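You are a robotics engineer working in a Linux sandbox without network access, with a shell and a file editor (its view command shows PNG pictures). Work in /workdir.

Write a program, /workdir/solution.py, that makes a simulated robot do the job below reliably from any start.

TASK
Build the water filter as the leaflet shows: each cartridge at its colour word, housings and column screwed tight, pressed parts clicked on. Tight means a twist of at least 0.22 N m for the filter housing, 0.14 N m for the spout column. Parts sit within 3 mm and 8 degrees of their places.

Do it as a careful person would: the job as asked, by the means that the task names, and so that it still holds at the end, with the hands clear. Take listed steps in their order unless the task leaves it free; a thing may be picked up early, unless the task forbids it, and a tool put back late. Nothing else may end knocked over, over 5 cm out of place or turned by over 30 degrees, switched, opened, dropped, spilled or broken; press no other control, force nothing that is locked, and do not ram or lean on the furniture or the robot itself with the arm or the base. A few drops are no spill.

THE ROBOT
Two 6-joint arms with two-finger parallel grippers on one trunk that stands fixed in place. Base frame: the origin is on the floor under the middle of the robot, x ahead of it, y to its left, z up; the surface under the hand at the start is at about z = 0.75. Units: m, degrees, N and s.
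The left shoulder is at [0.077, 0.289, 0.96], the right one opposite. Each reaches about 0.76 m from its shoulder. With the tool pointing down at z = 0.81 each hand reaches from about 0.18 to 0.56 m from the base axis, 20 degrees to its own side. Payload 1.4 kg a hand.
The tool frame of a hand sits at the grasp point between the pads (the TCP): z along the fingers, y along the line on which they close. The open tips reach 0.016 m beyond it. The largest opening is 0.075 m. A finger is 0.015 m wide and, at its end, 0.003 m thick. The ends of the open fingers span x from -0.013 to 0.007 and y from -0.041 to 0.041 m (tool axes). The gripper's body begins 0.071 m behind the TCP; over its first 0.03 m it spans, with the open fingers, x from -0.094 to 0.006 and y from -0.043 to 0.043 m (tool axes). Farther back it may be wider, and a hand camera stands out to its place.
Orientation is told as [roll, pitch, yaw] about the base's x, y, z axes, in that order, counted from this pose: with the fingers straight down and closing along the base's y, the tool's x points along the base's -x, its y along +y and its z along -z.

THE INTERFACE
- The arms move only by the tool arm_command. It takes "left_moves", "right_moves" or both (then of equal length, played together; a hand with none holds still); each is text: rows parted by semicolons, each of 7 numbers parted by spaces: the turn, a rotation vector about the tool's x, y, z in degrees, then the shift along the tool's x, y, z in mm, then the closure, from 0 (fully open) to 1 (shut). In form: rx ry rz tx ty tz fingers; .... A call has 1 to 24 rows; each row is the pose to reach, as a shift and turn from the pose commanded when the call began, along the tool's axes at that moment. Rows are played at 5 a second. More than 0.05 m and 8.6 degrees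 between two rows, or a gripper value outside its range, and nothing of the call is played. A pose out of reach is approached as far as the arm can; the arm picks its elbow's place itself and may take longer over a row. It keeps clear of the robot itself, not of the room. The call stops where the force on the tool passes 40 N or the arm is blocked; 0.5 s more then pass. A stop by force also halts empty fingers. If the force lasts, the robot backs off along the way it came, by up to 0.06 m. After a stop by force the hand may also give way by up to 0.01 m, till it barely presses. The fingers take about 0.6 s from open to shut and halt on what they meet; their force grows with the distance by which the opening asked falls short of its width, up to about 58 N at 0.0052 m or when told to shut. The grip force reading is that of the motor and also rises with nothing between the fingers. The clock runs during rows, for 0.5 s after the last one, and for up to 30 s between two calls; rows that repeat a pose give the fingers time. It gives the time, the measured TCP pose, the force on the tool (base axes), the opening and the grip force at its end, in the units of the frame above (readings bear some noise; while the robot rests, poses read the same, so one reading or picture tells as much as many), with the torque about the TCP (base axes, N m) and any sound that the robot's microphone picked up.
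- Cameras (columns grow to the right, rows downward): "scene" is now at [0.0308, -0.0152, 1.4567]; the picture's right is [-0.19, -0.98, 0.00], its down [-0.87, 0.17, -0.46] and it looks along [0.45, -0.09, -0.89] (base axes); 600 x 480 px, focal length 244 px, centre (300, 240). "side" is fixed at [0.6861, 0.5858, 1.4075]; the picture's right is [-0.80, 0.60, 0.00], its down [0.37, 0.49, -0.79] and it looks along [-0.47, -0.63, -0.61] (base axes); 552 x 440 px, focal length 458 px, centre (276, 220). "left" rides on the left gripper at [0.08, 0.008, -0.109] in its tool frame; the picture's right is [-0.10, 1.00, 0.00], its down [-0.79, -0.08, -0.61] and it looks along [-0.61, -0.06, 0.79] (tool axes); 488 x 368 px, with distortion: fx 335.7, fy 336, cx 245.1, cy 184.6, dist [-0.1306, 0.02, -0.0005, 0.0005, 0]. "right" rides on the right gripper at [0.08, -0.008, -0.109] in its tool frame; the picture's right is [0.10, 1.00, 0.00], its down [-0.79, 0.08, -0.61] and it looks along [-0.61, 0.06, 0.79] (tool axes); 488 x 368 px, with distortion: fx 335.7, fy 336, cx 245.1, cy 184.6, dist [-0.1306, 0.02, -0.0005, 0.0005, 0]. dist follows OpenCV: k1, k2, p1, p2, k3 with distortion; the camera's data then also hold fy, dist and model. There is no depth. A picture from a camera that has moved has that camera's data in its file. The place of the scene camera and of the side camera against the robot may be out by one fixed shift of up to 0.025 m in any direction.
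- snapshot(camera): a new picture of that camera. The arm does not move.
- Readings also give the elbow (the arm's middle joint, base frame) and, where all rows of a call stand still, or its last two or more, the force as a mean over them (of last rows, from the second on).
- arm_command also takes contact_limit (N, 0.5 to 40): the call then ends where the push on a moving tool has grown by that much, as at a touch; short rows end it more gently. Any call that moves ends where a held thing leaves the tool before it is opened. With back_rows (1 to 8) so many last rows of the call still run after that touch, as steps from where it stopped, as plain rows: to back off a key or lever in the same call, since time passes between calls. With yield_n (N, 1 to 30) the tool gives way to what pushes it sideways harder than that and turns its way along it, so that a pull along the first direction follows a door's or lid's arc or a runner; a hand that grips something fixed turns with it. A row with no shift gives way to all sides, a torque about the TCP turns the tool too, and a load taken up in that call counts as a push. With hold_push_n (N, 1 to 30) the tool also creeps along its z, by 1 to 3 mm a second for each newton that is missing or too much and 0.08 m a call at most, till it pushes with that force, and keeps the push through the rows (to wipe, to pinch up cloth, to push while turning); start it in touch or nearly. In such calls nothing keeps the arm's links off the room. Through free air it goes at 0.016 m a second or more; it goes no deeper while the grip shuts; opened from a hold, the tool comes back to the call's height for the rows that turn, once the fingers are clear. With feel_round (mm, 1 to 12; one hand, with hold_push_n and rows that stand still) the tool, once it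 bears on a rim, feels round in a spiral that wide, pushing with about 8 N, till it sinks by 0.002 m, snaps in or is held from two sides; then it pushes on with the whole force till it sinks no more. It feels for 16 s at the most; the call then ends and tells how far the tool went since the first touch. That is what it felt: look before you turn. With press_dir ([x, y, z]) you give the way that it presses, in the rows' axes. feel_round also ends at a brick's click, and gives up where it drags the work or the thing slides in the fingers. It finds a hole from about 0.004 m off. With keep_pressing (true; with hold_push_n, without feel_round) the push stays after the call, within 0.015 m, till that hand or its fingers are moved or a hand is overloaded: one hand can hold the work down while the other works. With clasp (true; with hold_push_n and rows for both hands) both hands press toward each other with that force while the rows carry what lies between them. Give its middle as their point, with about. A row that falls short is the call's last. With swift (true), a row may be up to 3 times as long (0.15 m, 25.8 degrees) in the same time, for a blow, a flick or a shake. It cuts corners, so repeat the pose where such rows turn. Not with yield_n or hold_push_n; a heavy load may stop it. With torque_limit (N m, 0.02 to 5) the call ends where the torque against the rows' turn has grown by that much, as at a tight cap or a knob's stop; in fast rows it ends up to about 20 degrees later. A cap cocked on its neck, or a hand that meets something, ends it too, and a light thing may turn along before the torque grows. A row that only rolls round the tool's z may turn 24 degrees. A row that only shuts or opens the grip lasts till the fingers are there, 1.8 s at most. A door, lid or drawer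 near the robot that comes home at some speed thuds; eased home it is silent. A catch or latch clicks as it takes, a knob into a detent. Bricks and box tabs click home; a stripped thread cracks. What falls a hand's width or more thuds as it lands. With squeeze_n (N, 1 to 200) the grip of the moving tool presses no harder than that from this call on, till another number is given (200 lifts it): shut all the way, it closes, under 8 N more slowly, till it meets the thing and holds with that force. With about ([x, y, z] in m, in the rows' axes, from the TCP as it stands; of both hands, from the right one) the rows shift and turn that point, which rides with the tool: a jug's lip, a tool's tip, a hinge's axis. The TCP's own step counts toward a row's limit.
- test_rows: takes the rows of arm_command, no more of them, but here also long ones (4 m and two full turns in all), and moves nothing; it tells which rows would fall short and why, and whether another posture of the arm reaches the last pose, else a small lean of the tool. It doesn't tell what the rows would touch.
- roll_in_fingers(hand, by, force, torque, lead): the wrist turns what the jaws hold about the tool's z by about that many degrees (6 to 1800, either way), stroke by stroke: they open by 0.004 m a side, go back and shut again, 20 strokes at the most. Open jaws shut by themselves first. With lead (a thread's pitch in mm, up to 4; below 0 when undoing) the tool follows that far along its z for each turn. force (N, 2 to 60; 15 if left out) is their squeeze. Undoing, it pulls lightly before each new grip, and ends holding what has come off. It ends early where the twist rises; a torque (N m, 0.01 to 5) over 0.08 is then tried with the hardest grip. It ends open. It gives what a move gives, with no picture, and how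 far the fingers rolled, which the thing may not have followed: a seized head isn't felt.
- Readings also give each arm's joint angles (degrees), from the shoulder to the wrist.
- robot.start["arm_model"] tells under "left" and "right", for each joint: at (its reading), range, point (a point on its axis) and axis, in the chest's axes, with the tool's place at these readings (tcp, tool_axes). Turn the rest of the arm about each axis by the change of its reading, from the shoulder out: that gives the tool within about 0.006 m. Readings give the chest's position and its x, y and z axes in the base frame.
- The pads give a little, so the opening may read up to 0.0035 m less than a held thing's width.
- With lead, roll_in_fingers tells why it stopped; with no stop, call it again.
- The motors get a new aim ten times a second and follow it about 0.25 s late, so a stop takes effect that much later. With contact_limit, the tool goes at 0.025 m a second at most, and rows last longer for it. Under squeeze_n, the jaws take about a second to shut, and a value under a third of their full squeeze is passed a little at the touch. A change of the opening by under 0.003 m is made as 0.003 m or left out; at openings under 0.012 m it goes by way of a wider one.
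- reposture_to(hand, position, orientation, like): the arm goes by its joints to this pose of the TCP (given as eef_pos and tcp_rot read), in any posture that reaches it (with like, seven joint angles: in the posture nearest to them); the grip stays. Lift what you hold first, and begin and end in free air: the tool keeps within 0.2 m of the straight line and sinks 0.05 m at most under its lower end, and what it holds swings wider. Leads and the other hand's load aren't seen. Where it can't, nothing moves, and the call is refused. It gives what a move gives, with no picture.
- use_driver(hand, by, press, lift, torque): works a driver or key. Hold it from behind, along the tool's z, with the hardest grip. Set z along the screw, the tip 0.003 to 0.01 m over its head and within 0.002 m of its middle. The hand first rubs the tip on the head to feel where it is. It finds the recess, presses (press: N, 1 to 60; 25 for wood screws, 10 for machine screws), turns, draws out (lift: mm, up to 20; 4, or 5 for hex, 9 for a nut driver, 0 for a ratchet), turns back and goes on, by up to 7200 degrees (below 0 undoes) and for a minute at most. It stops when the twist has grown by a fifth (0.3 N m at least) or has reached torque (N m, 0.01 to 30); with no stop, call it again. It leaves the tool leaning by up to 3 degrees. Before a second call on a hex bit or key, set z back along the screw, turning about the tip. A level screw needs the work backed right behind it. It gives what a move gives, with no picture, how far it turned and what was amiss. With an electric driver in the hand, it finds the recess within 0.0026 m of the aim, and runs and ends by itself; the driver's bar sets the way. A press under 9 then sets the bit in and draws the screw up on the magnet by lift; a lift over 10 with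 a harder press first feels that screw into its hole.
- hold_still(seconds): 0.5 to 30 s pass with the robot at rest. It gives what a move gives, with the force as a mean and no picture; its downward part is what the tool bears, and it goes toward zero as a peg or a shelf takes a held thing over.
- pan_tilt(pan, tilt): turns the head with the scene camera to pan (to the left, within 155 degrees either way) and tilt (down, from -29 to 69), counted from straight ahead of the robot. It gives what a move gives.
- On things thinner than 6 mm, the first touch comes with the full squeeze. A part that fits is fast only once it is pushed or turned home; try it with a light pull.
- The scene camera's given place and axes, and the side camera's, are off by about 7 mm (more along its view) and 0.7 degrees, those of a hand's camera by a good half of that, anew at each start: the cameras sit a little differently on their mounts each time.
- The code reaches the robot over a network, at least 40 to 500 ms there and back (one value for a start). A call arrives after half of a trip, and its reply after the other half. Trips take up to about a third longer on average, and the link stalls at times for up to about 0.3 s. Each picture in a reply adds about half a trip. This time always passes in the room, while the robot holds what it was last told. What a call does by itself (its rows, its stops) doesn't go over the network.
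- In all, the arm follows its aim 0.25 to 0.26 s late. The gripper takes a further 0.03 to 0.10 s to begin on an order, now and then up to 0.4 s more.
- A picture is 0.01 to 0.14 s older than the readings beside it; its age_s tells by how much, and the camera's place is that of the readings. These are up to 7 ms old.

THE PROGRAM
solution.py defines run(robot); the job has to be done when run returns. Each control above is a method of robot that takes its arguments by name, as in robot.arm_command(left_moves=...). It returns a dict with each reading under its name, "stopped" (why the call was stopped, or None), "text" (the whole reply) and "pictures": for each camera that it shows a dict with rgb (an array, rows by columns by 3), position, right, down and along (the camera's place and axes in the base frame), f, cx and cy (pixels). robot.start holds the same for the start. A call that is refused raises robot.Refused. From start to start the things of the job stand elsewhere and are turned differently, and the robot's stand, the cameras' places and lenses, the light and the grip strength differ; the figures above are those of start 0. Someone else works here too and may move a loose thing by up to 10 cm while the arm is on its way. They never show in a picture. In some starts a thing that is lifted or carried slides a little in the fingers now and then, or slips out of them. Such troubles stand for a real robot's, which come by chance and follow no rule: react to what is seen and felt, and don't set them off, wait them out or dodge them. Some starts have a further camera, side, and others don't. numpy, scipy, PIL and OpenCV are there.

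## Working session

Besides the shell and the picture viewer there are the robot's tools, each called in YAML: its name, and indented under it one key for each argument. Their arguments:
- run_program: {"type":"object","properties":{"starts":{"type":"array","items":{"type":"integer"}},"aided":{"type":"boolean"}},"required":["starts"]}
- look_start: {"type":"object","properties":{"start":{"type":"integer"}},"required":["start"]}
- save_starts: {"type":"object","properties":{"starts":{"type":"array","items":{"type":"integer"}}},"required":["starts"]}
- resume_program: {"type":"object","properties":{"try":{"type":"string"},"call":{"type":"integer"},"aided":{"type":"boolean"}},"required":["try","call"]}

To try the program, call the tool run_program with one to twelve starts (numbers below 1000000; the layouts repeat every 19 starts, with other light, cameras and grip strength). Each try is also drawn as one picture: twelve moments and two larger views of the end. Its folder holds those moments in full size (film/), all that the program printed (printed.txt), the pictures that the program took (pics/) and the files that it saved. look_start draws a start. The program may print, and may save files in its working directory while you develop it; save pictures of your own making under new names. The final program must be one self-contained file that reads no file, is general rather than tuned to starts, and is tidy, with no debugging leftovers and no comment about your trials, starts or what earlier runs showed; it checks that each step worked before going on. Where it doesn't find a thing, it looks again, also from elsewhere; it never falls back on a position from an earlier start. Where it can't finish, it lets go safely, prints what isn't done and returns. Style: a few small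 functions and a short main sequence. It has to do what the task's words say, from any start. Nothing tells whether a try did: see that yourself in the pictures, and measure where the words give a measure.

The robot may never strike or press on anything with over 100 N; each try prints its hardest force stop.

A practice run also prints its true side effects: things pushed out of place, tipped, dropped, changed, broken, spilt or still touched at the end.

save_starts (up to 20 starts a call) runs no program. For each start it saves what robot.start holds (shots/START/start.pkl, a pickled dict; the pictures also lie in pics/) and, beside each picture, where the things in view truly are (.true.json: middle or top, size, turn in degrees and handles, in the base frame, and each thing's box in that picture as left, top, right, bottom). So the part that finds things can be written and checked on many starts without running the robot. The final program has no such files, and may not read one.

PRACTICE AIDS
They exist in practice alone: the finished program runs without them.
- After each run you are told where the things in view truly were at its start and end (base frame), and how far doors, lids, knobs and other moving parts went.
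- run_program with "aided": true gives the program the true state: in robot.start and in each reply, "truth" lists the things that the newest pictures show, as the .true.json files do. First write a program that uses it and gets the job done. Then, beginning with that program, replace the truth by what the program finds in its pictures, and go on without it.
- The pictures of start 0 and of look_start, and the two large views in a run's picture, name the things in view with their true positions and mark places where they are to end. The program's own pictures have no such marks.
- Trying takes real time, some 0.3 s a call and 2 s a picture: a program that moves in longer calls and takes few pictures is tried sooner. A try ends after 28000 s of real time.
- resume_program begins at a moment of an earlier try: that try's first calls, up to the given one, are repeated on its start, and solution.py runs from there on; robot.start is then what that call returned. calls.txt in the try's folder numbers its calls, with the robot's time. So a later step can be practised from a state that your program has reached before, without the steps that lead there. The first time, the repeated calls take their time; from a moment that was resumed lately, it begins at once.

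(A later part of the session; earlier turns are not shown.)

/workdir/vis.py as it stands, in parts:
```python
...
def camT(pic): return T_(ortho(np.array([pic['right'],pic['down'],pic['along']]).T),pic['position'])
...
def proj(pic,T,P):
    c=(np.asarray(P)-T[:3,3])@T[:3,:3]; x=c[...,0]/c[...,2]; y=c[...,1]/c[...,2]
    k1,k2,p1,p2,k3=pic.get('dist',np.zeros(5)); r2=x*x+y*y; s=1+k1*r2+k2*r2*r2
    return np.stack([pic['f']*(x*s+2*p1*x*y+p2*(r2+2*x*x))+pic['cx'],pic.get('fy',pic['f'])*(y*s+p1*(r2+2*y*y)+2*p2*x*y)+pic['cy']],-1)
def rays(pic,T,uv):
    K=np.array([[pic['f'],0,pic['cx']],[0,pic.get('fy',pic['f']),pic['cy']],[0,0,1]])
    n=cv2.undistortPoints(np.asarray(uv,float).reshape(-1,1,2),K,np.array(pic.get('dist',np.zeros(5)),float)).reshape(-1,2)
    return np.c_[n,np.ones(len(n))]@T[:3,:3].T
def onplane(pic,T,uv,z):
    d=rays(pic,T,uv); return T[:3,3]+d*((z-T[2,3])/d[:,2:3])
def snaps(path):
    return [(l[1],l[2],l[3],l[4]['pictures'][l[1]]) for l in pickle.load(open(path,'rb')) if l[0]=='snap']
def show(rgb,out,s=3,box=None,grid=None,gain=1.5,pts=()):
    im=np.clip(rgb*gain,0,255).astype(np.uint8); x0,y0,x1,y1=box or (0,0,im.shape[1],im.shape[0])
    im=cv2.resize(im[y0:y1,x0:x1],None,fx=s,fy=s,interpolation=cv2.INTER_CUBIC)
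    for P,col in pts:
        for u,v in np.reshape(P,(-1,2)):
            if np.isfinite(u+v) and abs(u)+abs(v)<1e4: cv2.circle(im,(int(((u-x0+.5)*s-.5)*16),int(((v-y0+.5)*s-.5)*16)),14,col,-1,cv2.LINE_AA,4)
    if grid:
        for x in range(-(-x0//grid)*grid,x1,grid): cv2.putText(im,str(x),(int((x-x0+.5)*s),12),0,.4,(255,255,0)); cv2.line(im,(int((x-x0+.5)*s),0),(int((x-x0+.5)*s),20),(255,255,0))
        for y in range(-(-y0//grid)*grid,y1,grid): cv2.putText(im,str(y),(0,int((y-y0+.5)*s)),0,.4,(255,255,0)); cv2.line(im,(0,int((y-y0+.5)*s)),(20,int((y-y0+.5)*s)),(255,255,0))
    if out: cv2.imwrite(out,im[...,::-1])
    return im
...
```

View /workdir/v/a.png

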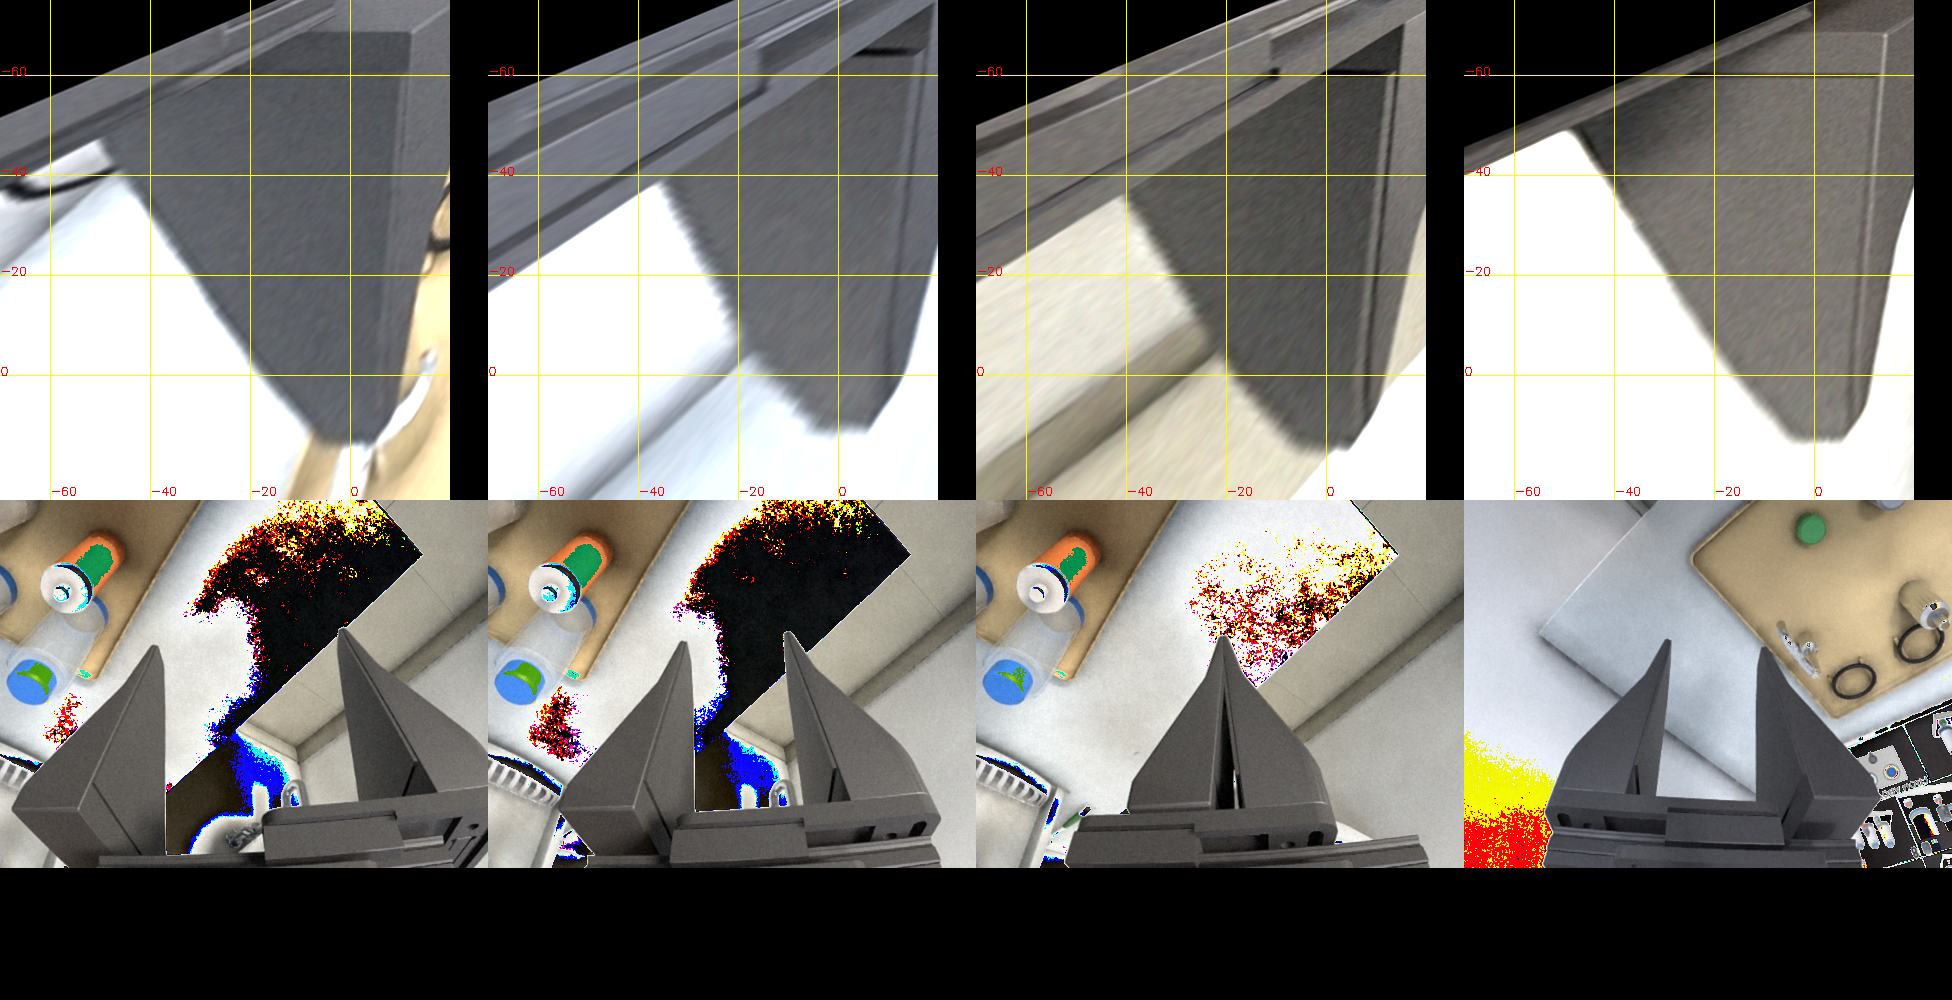

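```bash
cd /workdir; sed -i 's/np.clip(rgb\*gain/np.clip(rgb*float(gain)/' vis.py; cat > tri.py <<'E'
from vis import *
import json
def tri(obs):
    A=0;b=0
    for s,uv in obs:
        c=json.load(open(f'shots/{s}/pics/000_scene.json'));T=camT(c);d=rays(c,T,[uv])[0];d/=np.linalg.norm(d);M=np.eye(3)-np.outer(d,d);A=A+M;b=b+M@T[:3,3]
    return np.linalg.solve(A,b)
print('platform top corner',tri([(8,(400,95)),(9,(355,72)),(7,(289,87)),(2,(414,124)),(1,(531,244))]))
c=json.load(open('shots/8/pics/000_scene.json'));print('below',onplane(c,camT(c),[(401,122)],.83),onplane(c,camT(c),[(401,122)],.80))
c=json.load(open('shots/1/pics/000_scene.json'));print('edge start1 (bx=.55)',onplane(c,camT(c),[(232,478),(400,295),(500,190)],.75),'trays',onplane(c,camT(c),[(320,355),(222,475),(225,277),(410,265),(478,191),(313,192),(385,136)],.755),'leaflet',onplane(c,camT(c),[(305,183),(400,100)],.75))
print(tri([(1,(252,71)),(5,(403,117)),(3,(255,52))]),tri([(1,(252,71)),(7,(0,0))]) if 0 else '')
CM,X=pickle.load(open('cm.pkl','rb'))
for run,h in CM:
    S=[s for s in snaps(f'runs/{run}/log.pkl') if s[0]==h and s[2][h+'_width']>.074]
    g=np.percentile([cv2.GaussianBlur(s[3]['rgb'].astype(np.float32).mean(2),(0,0),.5) for s in S],75,axis=0)
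    tips=[]
    for sg in(-1,1):
        u,v=proj(S[0][3],CM[run,h],[.005,sg*.039,.014]).astype(int);w=cv2.resize(g[v-20:v+25,u-20:u+20],None,fx=8,fy=8,interpolation=cv2.INTER_CUBIC)
        m=w<(np.percentile(w,5)+np.median(w[:60]))/2;ys,xs=np.nonzero(m);top=ys.min();tips.append([u-20+(xs[ys<top+24].mean()+.5)/8-.5,v-20+(top+.5)/8-.5])
    d=rays(S[0][3],CM[run,h],tips);o=CM[run,h][:3,3]
    t=np.linalg.lstsq(np.c_[-d[0],d[1]],[0,.078,0],rcond=None)[0];print(run,h,np.round(tips,1).ravel(),(o+d[0]*t[0])*1000,(o+d[1]*t[1])*1000)
E
python3 tri.py
```

```text
platform top corner [ 0.1653 -0.4288  0.8621]
below [[ 0.1683 -0.4106  0.83  ]] [[ 0.1518 -0.4584  0.8   ]]
edge start1 (bx=.55) [[ 0.3214  0.2857  0.75  ]
 [ 0.3049 -0.2178  0.75  ]
 [ 0.2846 -0.6343  0.75  ]] trays [[ 0.3484  0.0059  0.755 ]
 [ 0.3372  0.294   0.755 ]
 [ 0.6263  0.0002  0.755 ]
 [ 0.3307 -0.2943  0.755 ]
 [ 0.324  -0.5905  0.755 ]
 [ 0.6365 -0.3191  0.755 ]
 [ 0.6157 -0.6014  0.755 ]] leaflet [[ 0.674  -0.3325  0.75  ]
 [ 0.6719 -0.7577  0.75  ]]
[ 0.6599 -0.1718  1.1136] 
004_start0 right [161.3 135.3 348.  152.3] [  6.7023 -37.7827  14.9712] [ 6.3491 40.2152 14.7646]
005_start4 right [163.5 135.1 338.1 149.4] [  6.0153 -39.4882  12.6436] [ 5.8926 38.5116 12.5716]
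005_start4 left [158.  154.4 333.9 139.6] [  6.9217 -39.427   14.7848] [ 6.7393 38.5724 14.6758]
005_start15 right [162.3 139.2 330.4 154.2] [  5.9341 -39.6345  12.902 ] [ 5.9554 38.3655 12.9148]
005_start15 left [154.  144.3 342.6 127.2] [  6.1713 -39.0892  13.4077] [ 6.2516 38.9107 13.4534]
```

```bash
cd /workdir && ls && cat core0.py && cat exp.py
```

```text
ba.pkl
ba.py
ba2.pkl
ba2.py
cm.pkl
core0.py
dev.py
em.py
em2.py
em3.py
exp.py
fi.py
fr.py
k2.py
kin.py
lay.py
mos.py
pics
runs
shots
solution.py
start0
tri.py
v
vis.py
import numpy as np, cv2, pickle, time
from scipy.spatial.transform import Rotation
np.set_printoptions(precision=2,suppress=True,linewidth=200)
LOG=[]
def save(name='log.pkl'): pickle.dump(LOG,open(name,'wb'))
def turn(axis,a):
    c,s=np.cos(a),np.sin(a);i,j=(axis+1)%3,(axis+2)%3;R=np.eye(3);R[i,i]=R[j,j]=c;R[j,i]=s;R[i,j]=-s;return R
def frame(R=np.eye(3),p=(0,0,0)):
    T=np.eye(4);T[:3,:3]=R;T[:3,3]=p;return T
def twist(x): return frame(Rotation.from_rotvec(x[:3]).as_matrix(),x[3:6])
def untwist(T): return np.r_[Rotation.from_matrix(T[:3,:3]).as_rotvec(),T[:3,3]]
inv=np.linalg.inv; norm=np.linalg.norm; rad=np.radians
DOWN=np.diag([-1.,1,-1]);TOOL=turn(1,np.pi/2)
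UPPER,FORE,WRIST,HAND=.264,np.array([.245,0,.06]),.074,np.array([.044,0,.1663])
LOW,HIGH=rad([-140,-85,-74,-86.5,-85,-116]),rad([140,115,83,86.5,85,116])
FRICTION=rad([.2,.8,.58,.42,.35,.35])
def tool(p,pitch=0,yaw=0): return frame(turn(2,rad(yaw))@turn(1,-rad(pitch))@DOWN,p)
def fk(root,q):
    R1=turn(2,q[0]);R4=R1@turn(1,q[1]+q[2]+q[3]);R=R4@turn(2,q[4])@turn(0,q[5])@TOOL
    return frame(R,root+R1@(np.array([.02,0,0])+turn(1,q[1])@[0,0,UPPER]+turn(1,q[1]+q[2])@FORE)+R4[:,0]*WRIST+R@HAND)
def ik(root,T):
    w=T[:3,3]-T[:3,:3]@HAND-root;a=np.arctan2(w[1],w[0]);z=turn(2,-a)@T[:3,2]
    pit=np.arctan2(-z[2],z[0]);yaw=np.arcsin(z[1]);x=np.hypot(w[0],w[1])-.02-WRIST*np.cos(pit);h=w[2]+WRIST*np.sin(pit)
    L=norm(FORE);b=np.arccos(np.clip((x*x+h*h-UPPER**2-L*L)/(2*UPPER*L),-1,1))
    q2=np.arctan2(x,h)-np.arctan2(L*np.sin(b),UPPER+L*np.cos(b));q3=b-np.arctan2(FORE[0],FORE[2])
    M=(turn(2,a)@turn(1,pit)@turn(2,yaw)).T@T[:3,:3]@TOOL.T
    return np.array([a,q2,q3,pit-q2-q3,yaw,np.arctan2(M[2,1],M[1,1])])
def extra(r):
    return {k:v for k,v in r.items() if not(k.startswith(('left_','right_','chest','head')) or k in('text','time_s','truth','pictures','stopped') or 'allow a turn' in k)}
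class Arm:
    def __init__(s,robot,side):
        s.robot,s.side=robot,side;s.root=np.array([.06,.3 if side=='left' else -.3,.96]);s.grip=0;s.lead=np.zeros(6);s.way=np.zeros(6);s.q=None;s.note(robot.start)
    def note(s,r):
        s.r=r;s.T=frame(Rotation.from_euler('xyz',r[s.side+'_tcp_rot'],degrees=True).as_matrix()@DOWN,r[s.side+'_eef_pos']);s.q=ik(s.root,s.T);s.width=r[s.side+'_width'];s.force=np.array(r[s.side+'_ft_force'])
    def ok(s,T):
        q=ik(s.root,T);return bool(np.all(q>LOW)&np.all(q<HIGH))
    def path(s,goal,step=.035,deg=7.5):
        def polar(T):
            d=T[:3,3]-s.root;a=np.arctan2(d[1],d[0]);return np.array([np.hypot(d[0],d[1]),a,d[2]]),turn(2,-a)@T[:3,:3]
        (a,Ra),(b,Rb)=polar(s.T),polar(goal);roll=ik(s.root,goal)[5]-s.q[5]
        rv=Rotation.from_matrix(Ra.T@Rb@turn(2,-roll)).as_rotvec()
        dist=np.hypot(norm((b-a)[[0,2]]),(b-a)[1]*max(a[0],b[0]));ang=norm(rv)+abs(roll-(b-a)[1])
        n=int(np.ceil(1.3*max(dist/step,ang/rad(deg),.1)));out=[]
        for k in range(1,n+1):
            t=k/n;t=.45*t+.55*t*t*(3-2*t);c=a+(b-a)*t
            out.append(frame(turn(2,c[1])@Ra@Rotation.from_rotvec(rv*t).as_matrix()@turn(2,roll*t),s.root+[c[0]*np.cos(c[1]),c[0]*np.sin(c[1]),c[2]]))
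        return out
    def play(s,poses,grip=None,hold=1,free=True,dead=.03,**kw):
        s.grip=s.grip if grip is None else grip
        while len(poses)+hold>24:
            s.play(poses[:20],hold=0,free=free,**kw);poses=poses[20:]
        q0=s.q;back=inv(fk(s.root,s.q+s.lead));lead=s.lead.copy();at=s.q.copy();rows=[];q=s.q
        for T in poses:
            q=ik(s.root,T);q=np.clip(q,LOW,HIGH);go=abs(q-at)>rad(dead);lead[go]=(FRICTION*np.sign(q-at))[go];at[go]=q[go]
            x=untwist(back@fk(s.root,q+lead));rows.append(' '.join(f'{v:.3f}' for v in[*np.degrees(x[:3]),*x[3:]*1000,s.grip]))
        if not rows: rows=[f'0 0 0 0 0 0 {s.grip}']
        r=s.robot.arm_command(**{s.side+'_moves':'; '.join(rows+rows[-1:]*hold)},**kw);s.note(r)
        s.lead=q+lead-s.q
        if r['stopped'] or 'hold_push_n' in kw: s.lead=np.zeros(6)
        elif free and hold:
            moved=(abs(s.q-q0)>rad(1))&(abs(lead)==FRICTION);s.lead=np.clip(np.where(moved,.5*s.lead+.5*lead,s.lead),-1.3*FRICTION,1.3*FRICTION)
        s.way=np.where(abs(s.q-q0)>rad(.15),np.sign(lead),s.way)
        LOG.append(('go',s.side,poses[-1] if poses else None,kw,r))
        if r['stopped'] or extra(r): print('   ',s.side,r['stopped'],extra(r))
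        return r
    def move(s,goal,tol=None,step=.035,**kw):
        assert s.ok(goal),('unreachable',goal[:3,3],np.degrees(ik(s.root,goal)))
        r=s.play(s.path(goal,step),**kw);errs=[norm(goal[:3,3]-s.T[:3,3])*1000]
        while tol and errs[-1]>tol*1000 and len(errs)<6:
            r=s.play([goal],dead=.08);errs.append(norm(goal[:3,3]-s.T[:3,3])*1000)
        s.errs=np.array(errs);return r
    def fingers(s,width,hold=3,**kw):
        return s.play([],grip=float(np.clip(1-width/.075,0,1)),hold=hold,free=False,**kw)
    def snap(s,tag=''):
        r=s.robot.snapshot(camera=s.side);LOG.append(('snap',s.side,tag,dict(s.r,way=s.way.copy(),lead=s.lead.copy()),r));return r
def truth(r,name): return [t for t in r['truth'] if name in t['name']]
def run(robot):
    R=Arm(robot,'right');L=Arm(robot,'left');rng=np.random.default_rng(1)
    b=truth(robot.start,'filter base')[0];c=np.array(b['centre']);print(b)
    for A in(R,L): A.move(tool(A.root*[0,1.45,0]+[.26,0,.98],0,45*np.sign(A.root[1])))
    for A in(R,L):
        for w in(.075,.04,0,.075): A.fingers(w);A.snap(f'w{w}')
        n=0;home=A.T.copy();az=np.degrees(np.arctan2(*(c-A.root)[[1,0]]))
        A.move(tool(A.root+[.3*np.cos(rad(az)),.3*np.sin(rad(az)),.0],10,az))
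        while n<24:
            pit=rng.uniform(-10,35);yaw=az+rng.uniform(-75,75);z=rng.uniform(.85,.95)
            ahead=(z-.78)*np.tan(rad(pit+38))*rng.uniform(.2,.9)
            T=tool(c*[1,1,0]+[0,0,z]+rng.uniform(-.05,.05,3)*[1,1,0],pit,yaw)
            cam=T@[.08,0,-.109,1];d=np.r_[c[:2],.78]-cam[:3];d=T[:3,:3].T@d/norm(d)
            ang=np.degrees(np.arctan2(-d[0],d[2]))
            if not A.ok(T) or not 18<ang<36 or (z<.93 and max(cam[1],T[1,3])>c[1]+.1) or cam[0]<.2: continue
            A.move(T,tol=.0007);A.snap('base');n+=1;print(A.side,A.errs,np.degrees(ik(A.root,T)-A.q))
        A.move(tool(A.root+[.3*np.cos(rad(az)),.3*np.sin(rad(az)),.0],10,az));A.move(home)
    save()
```

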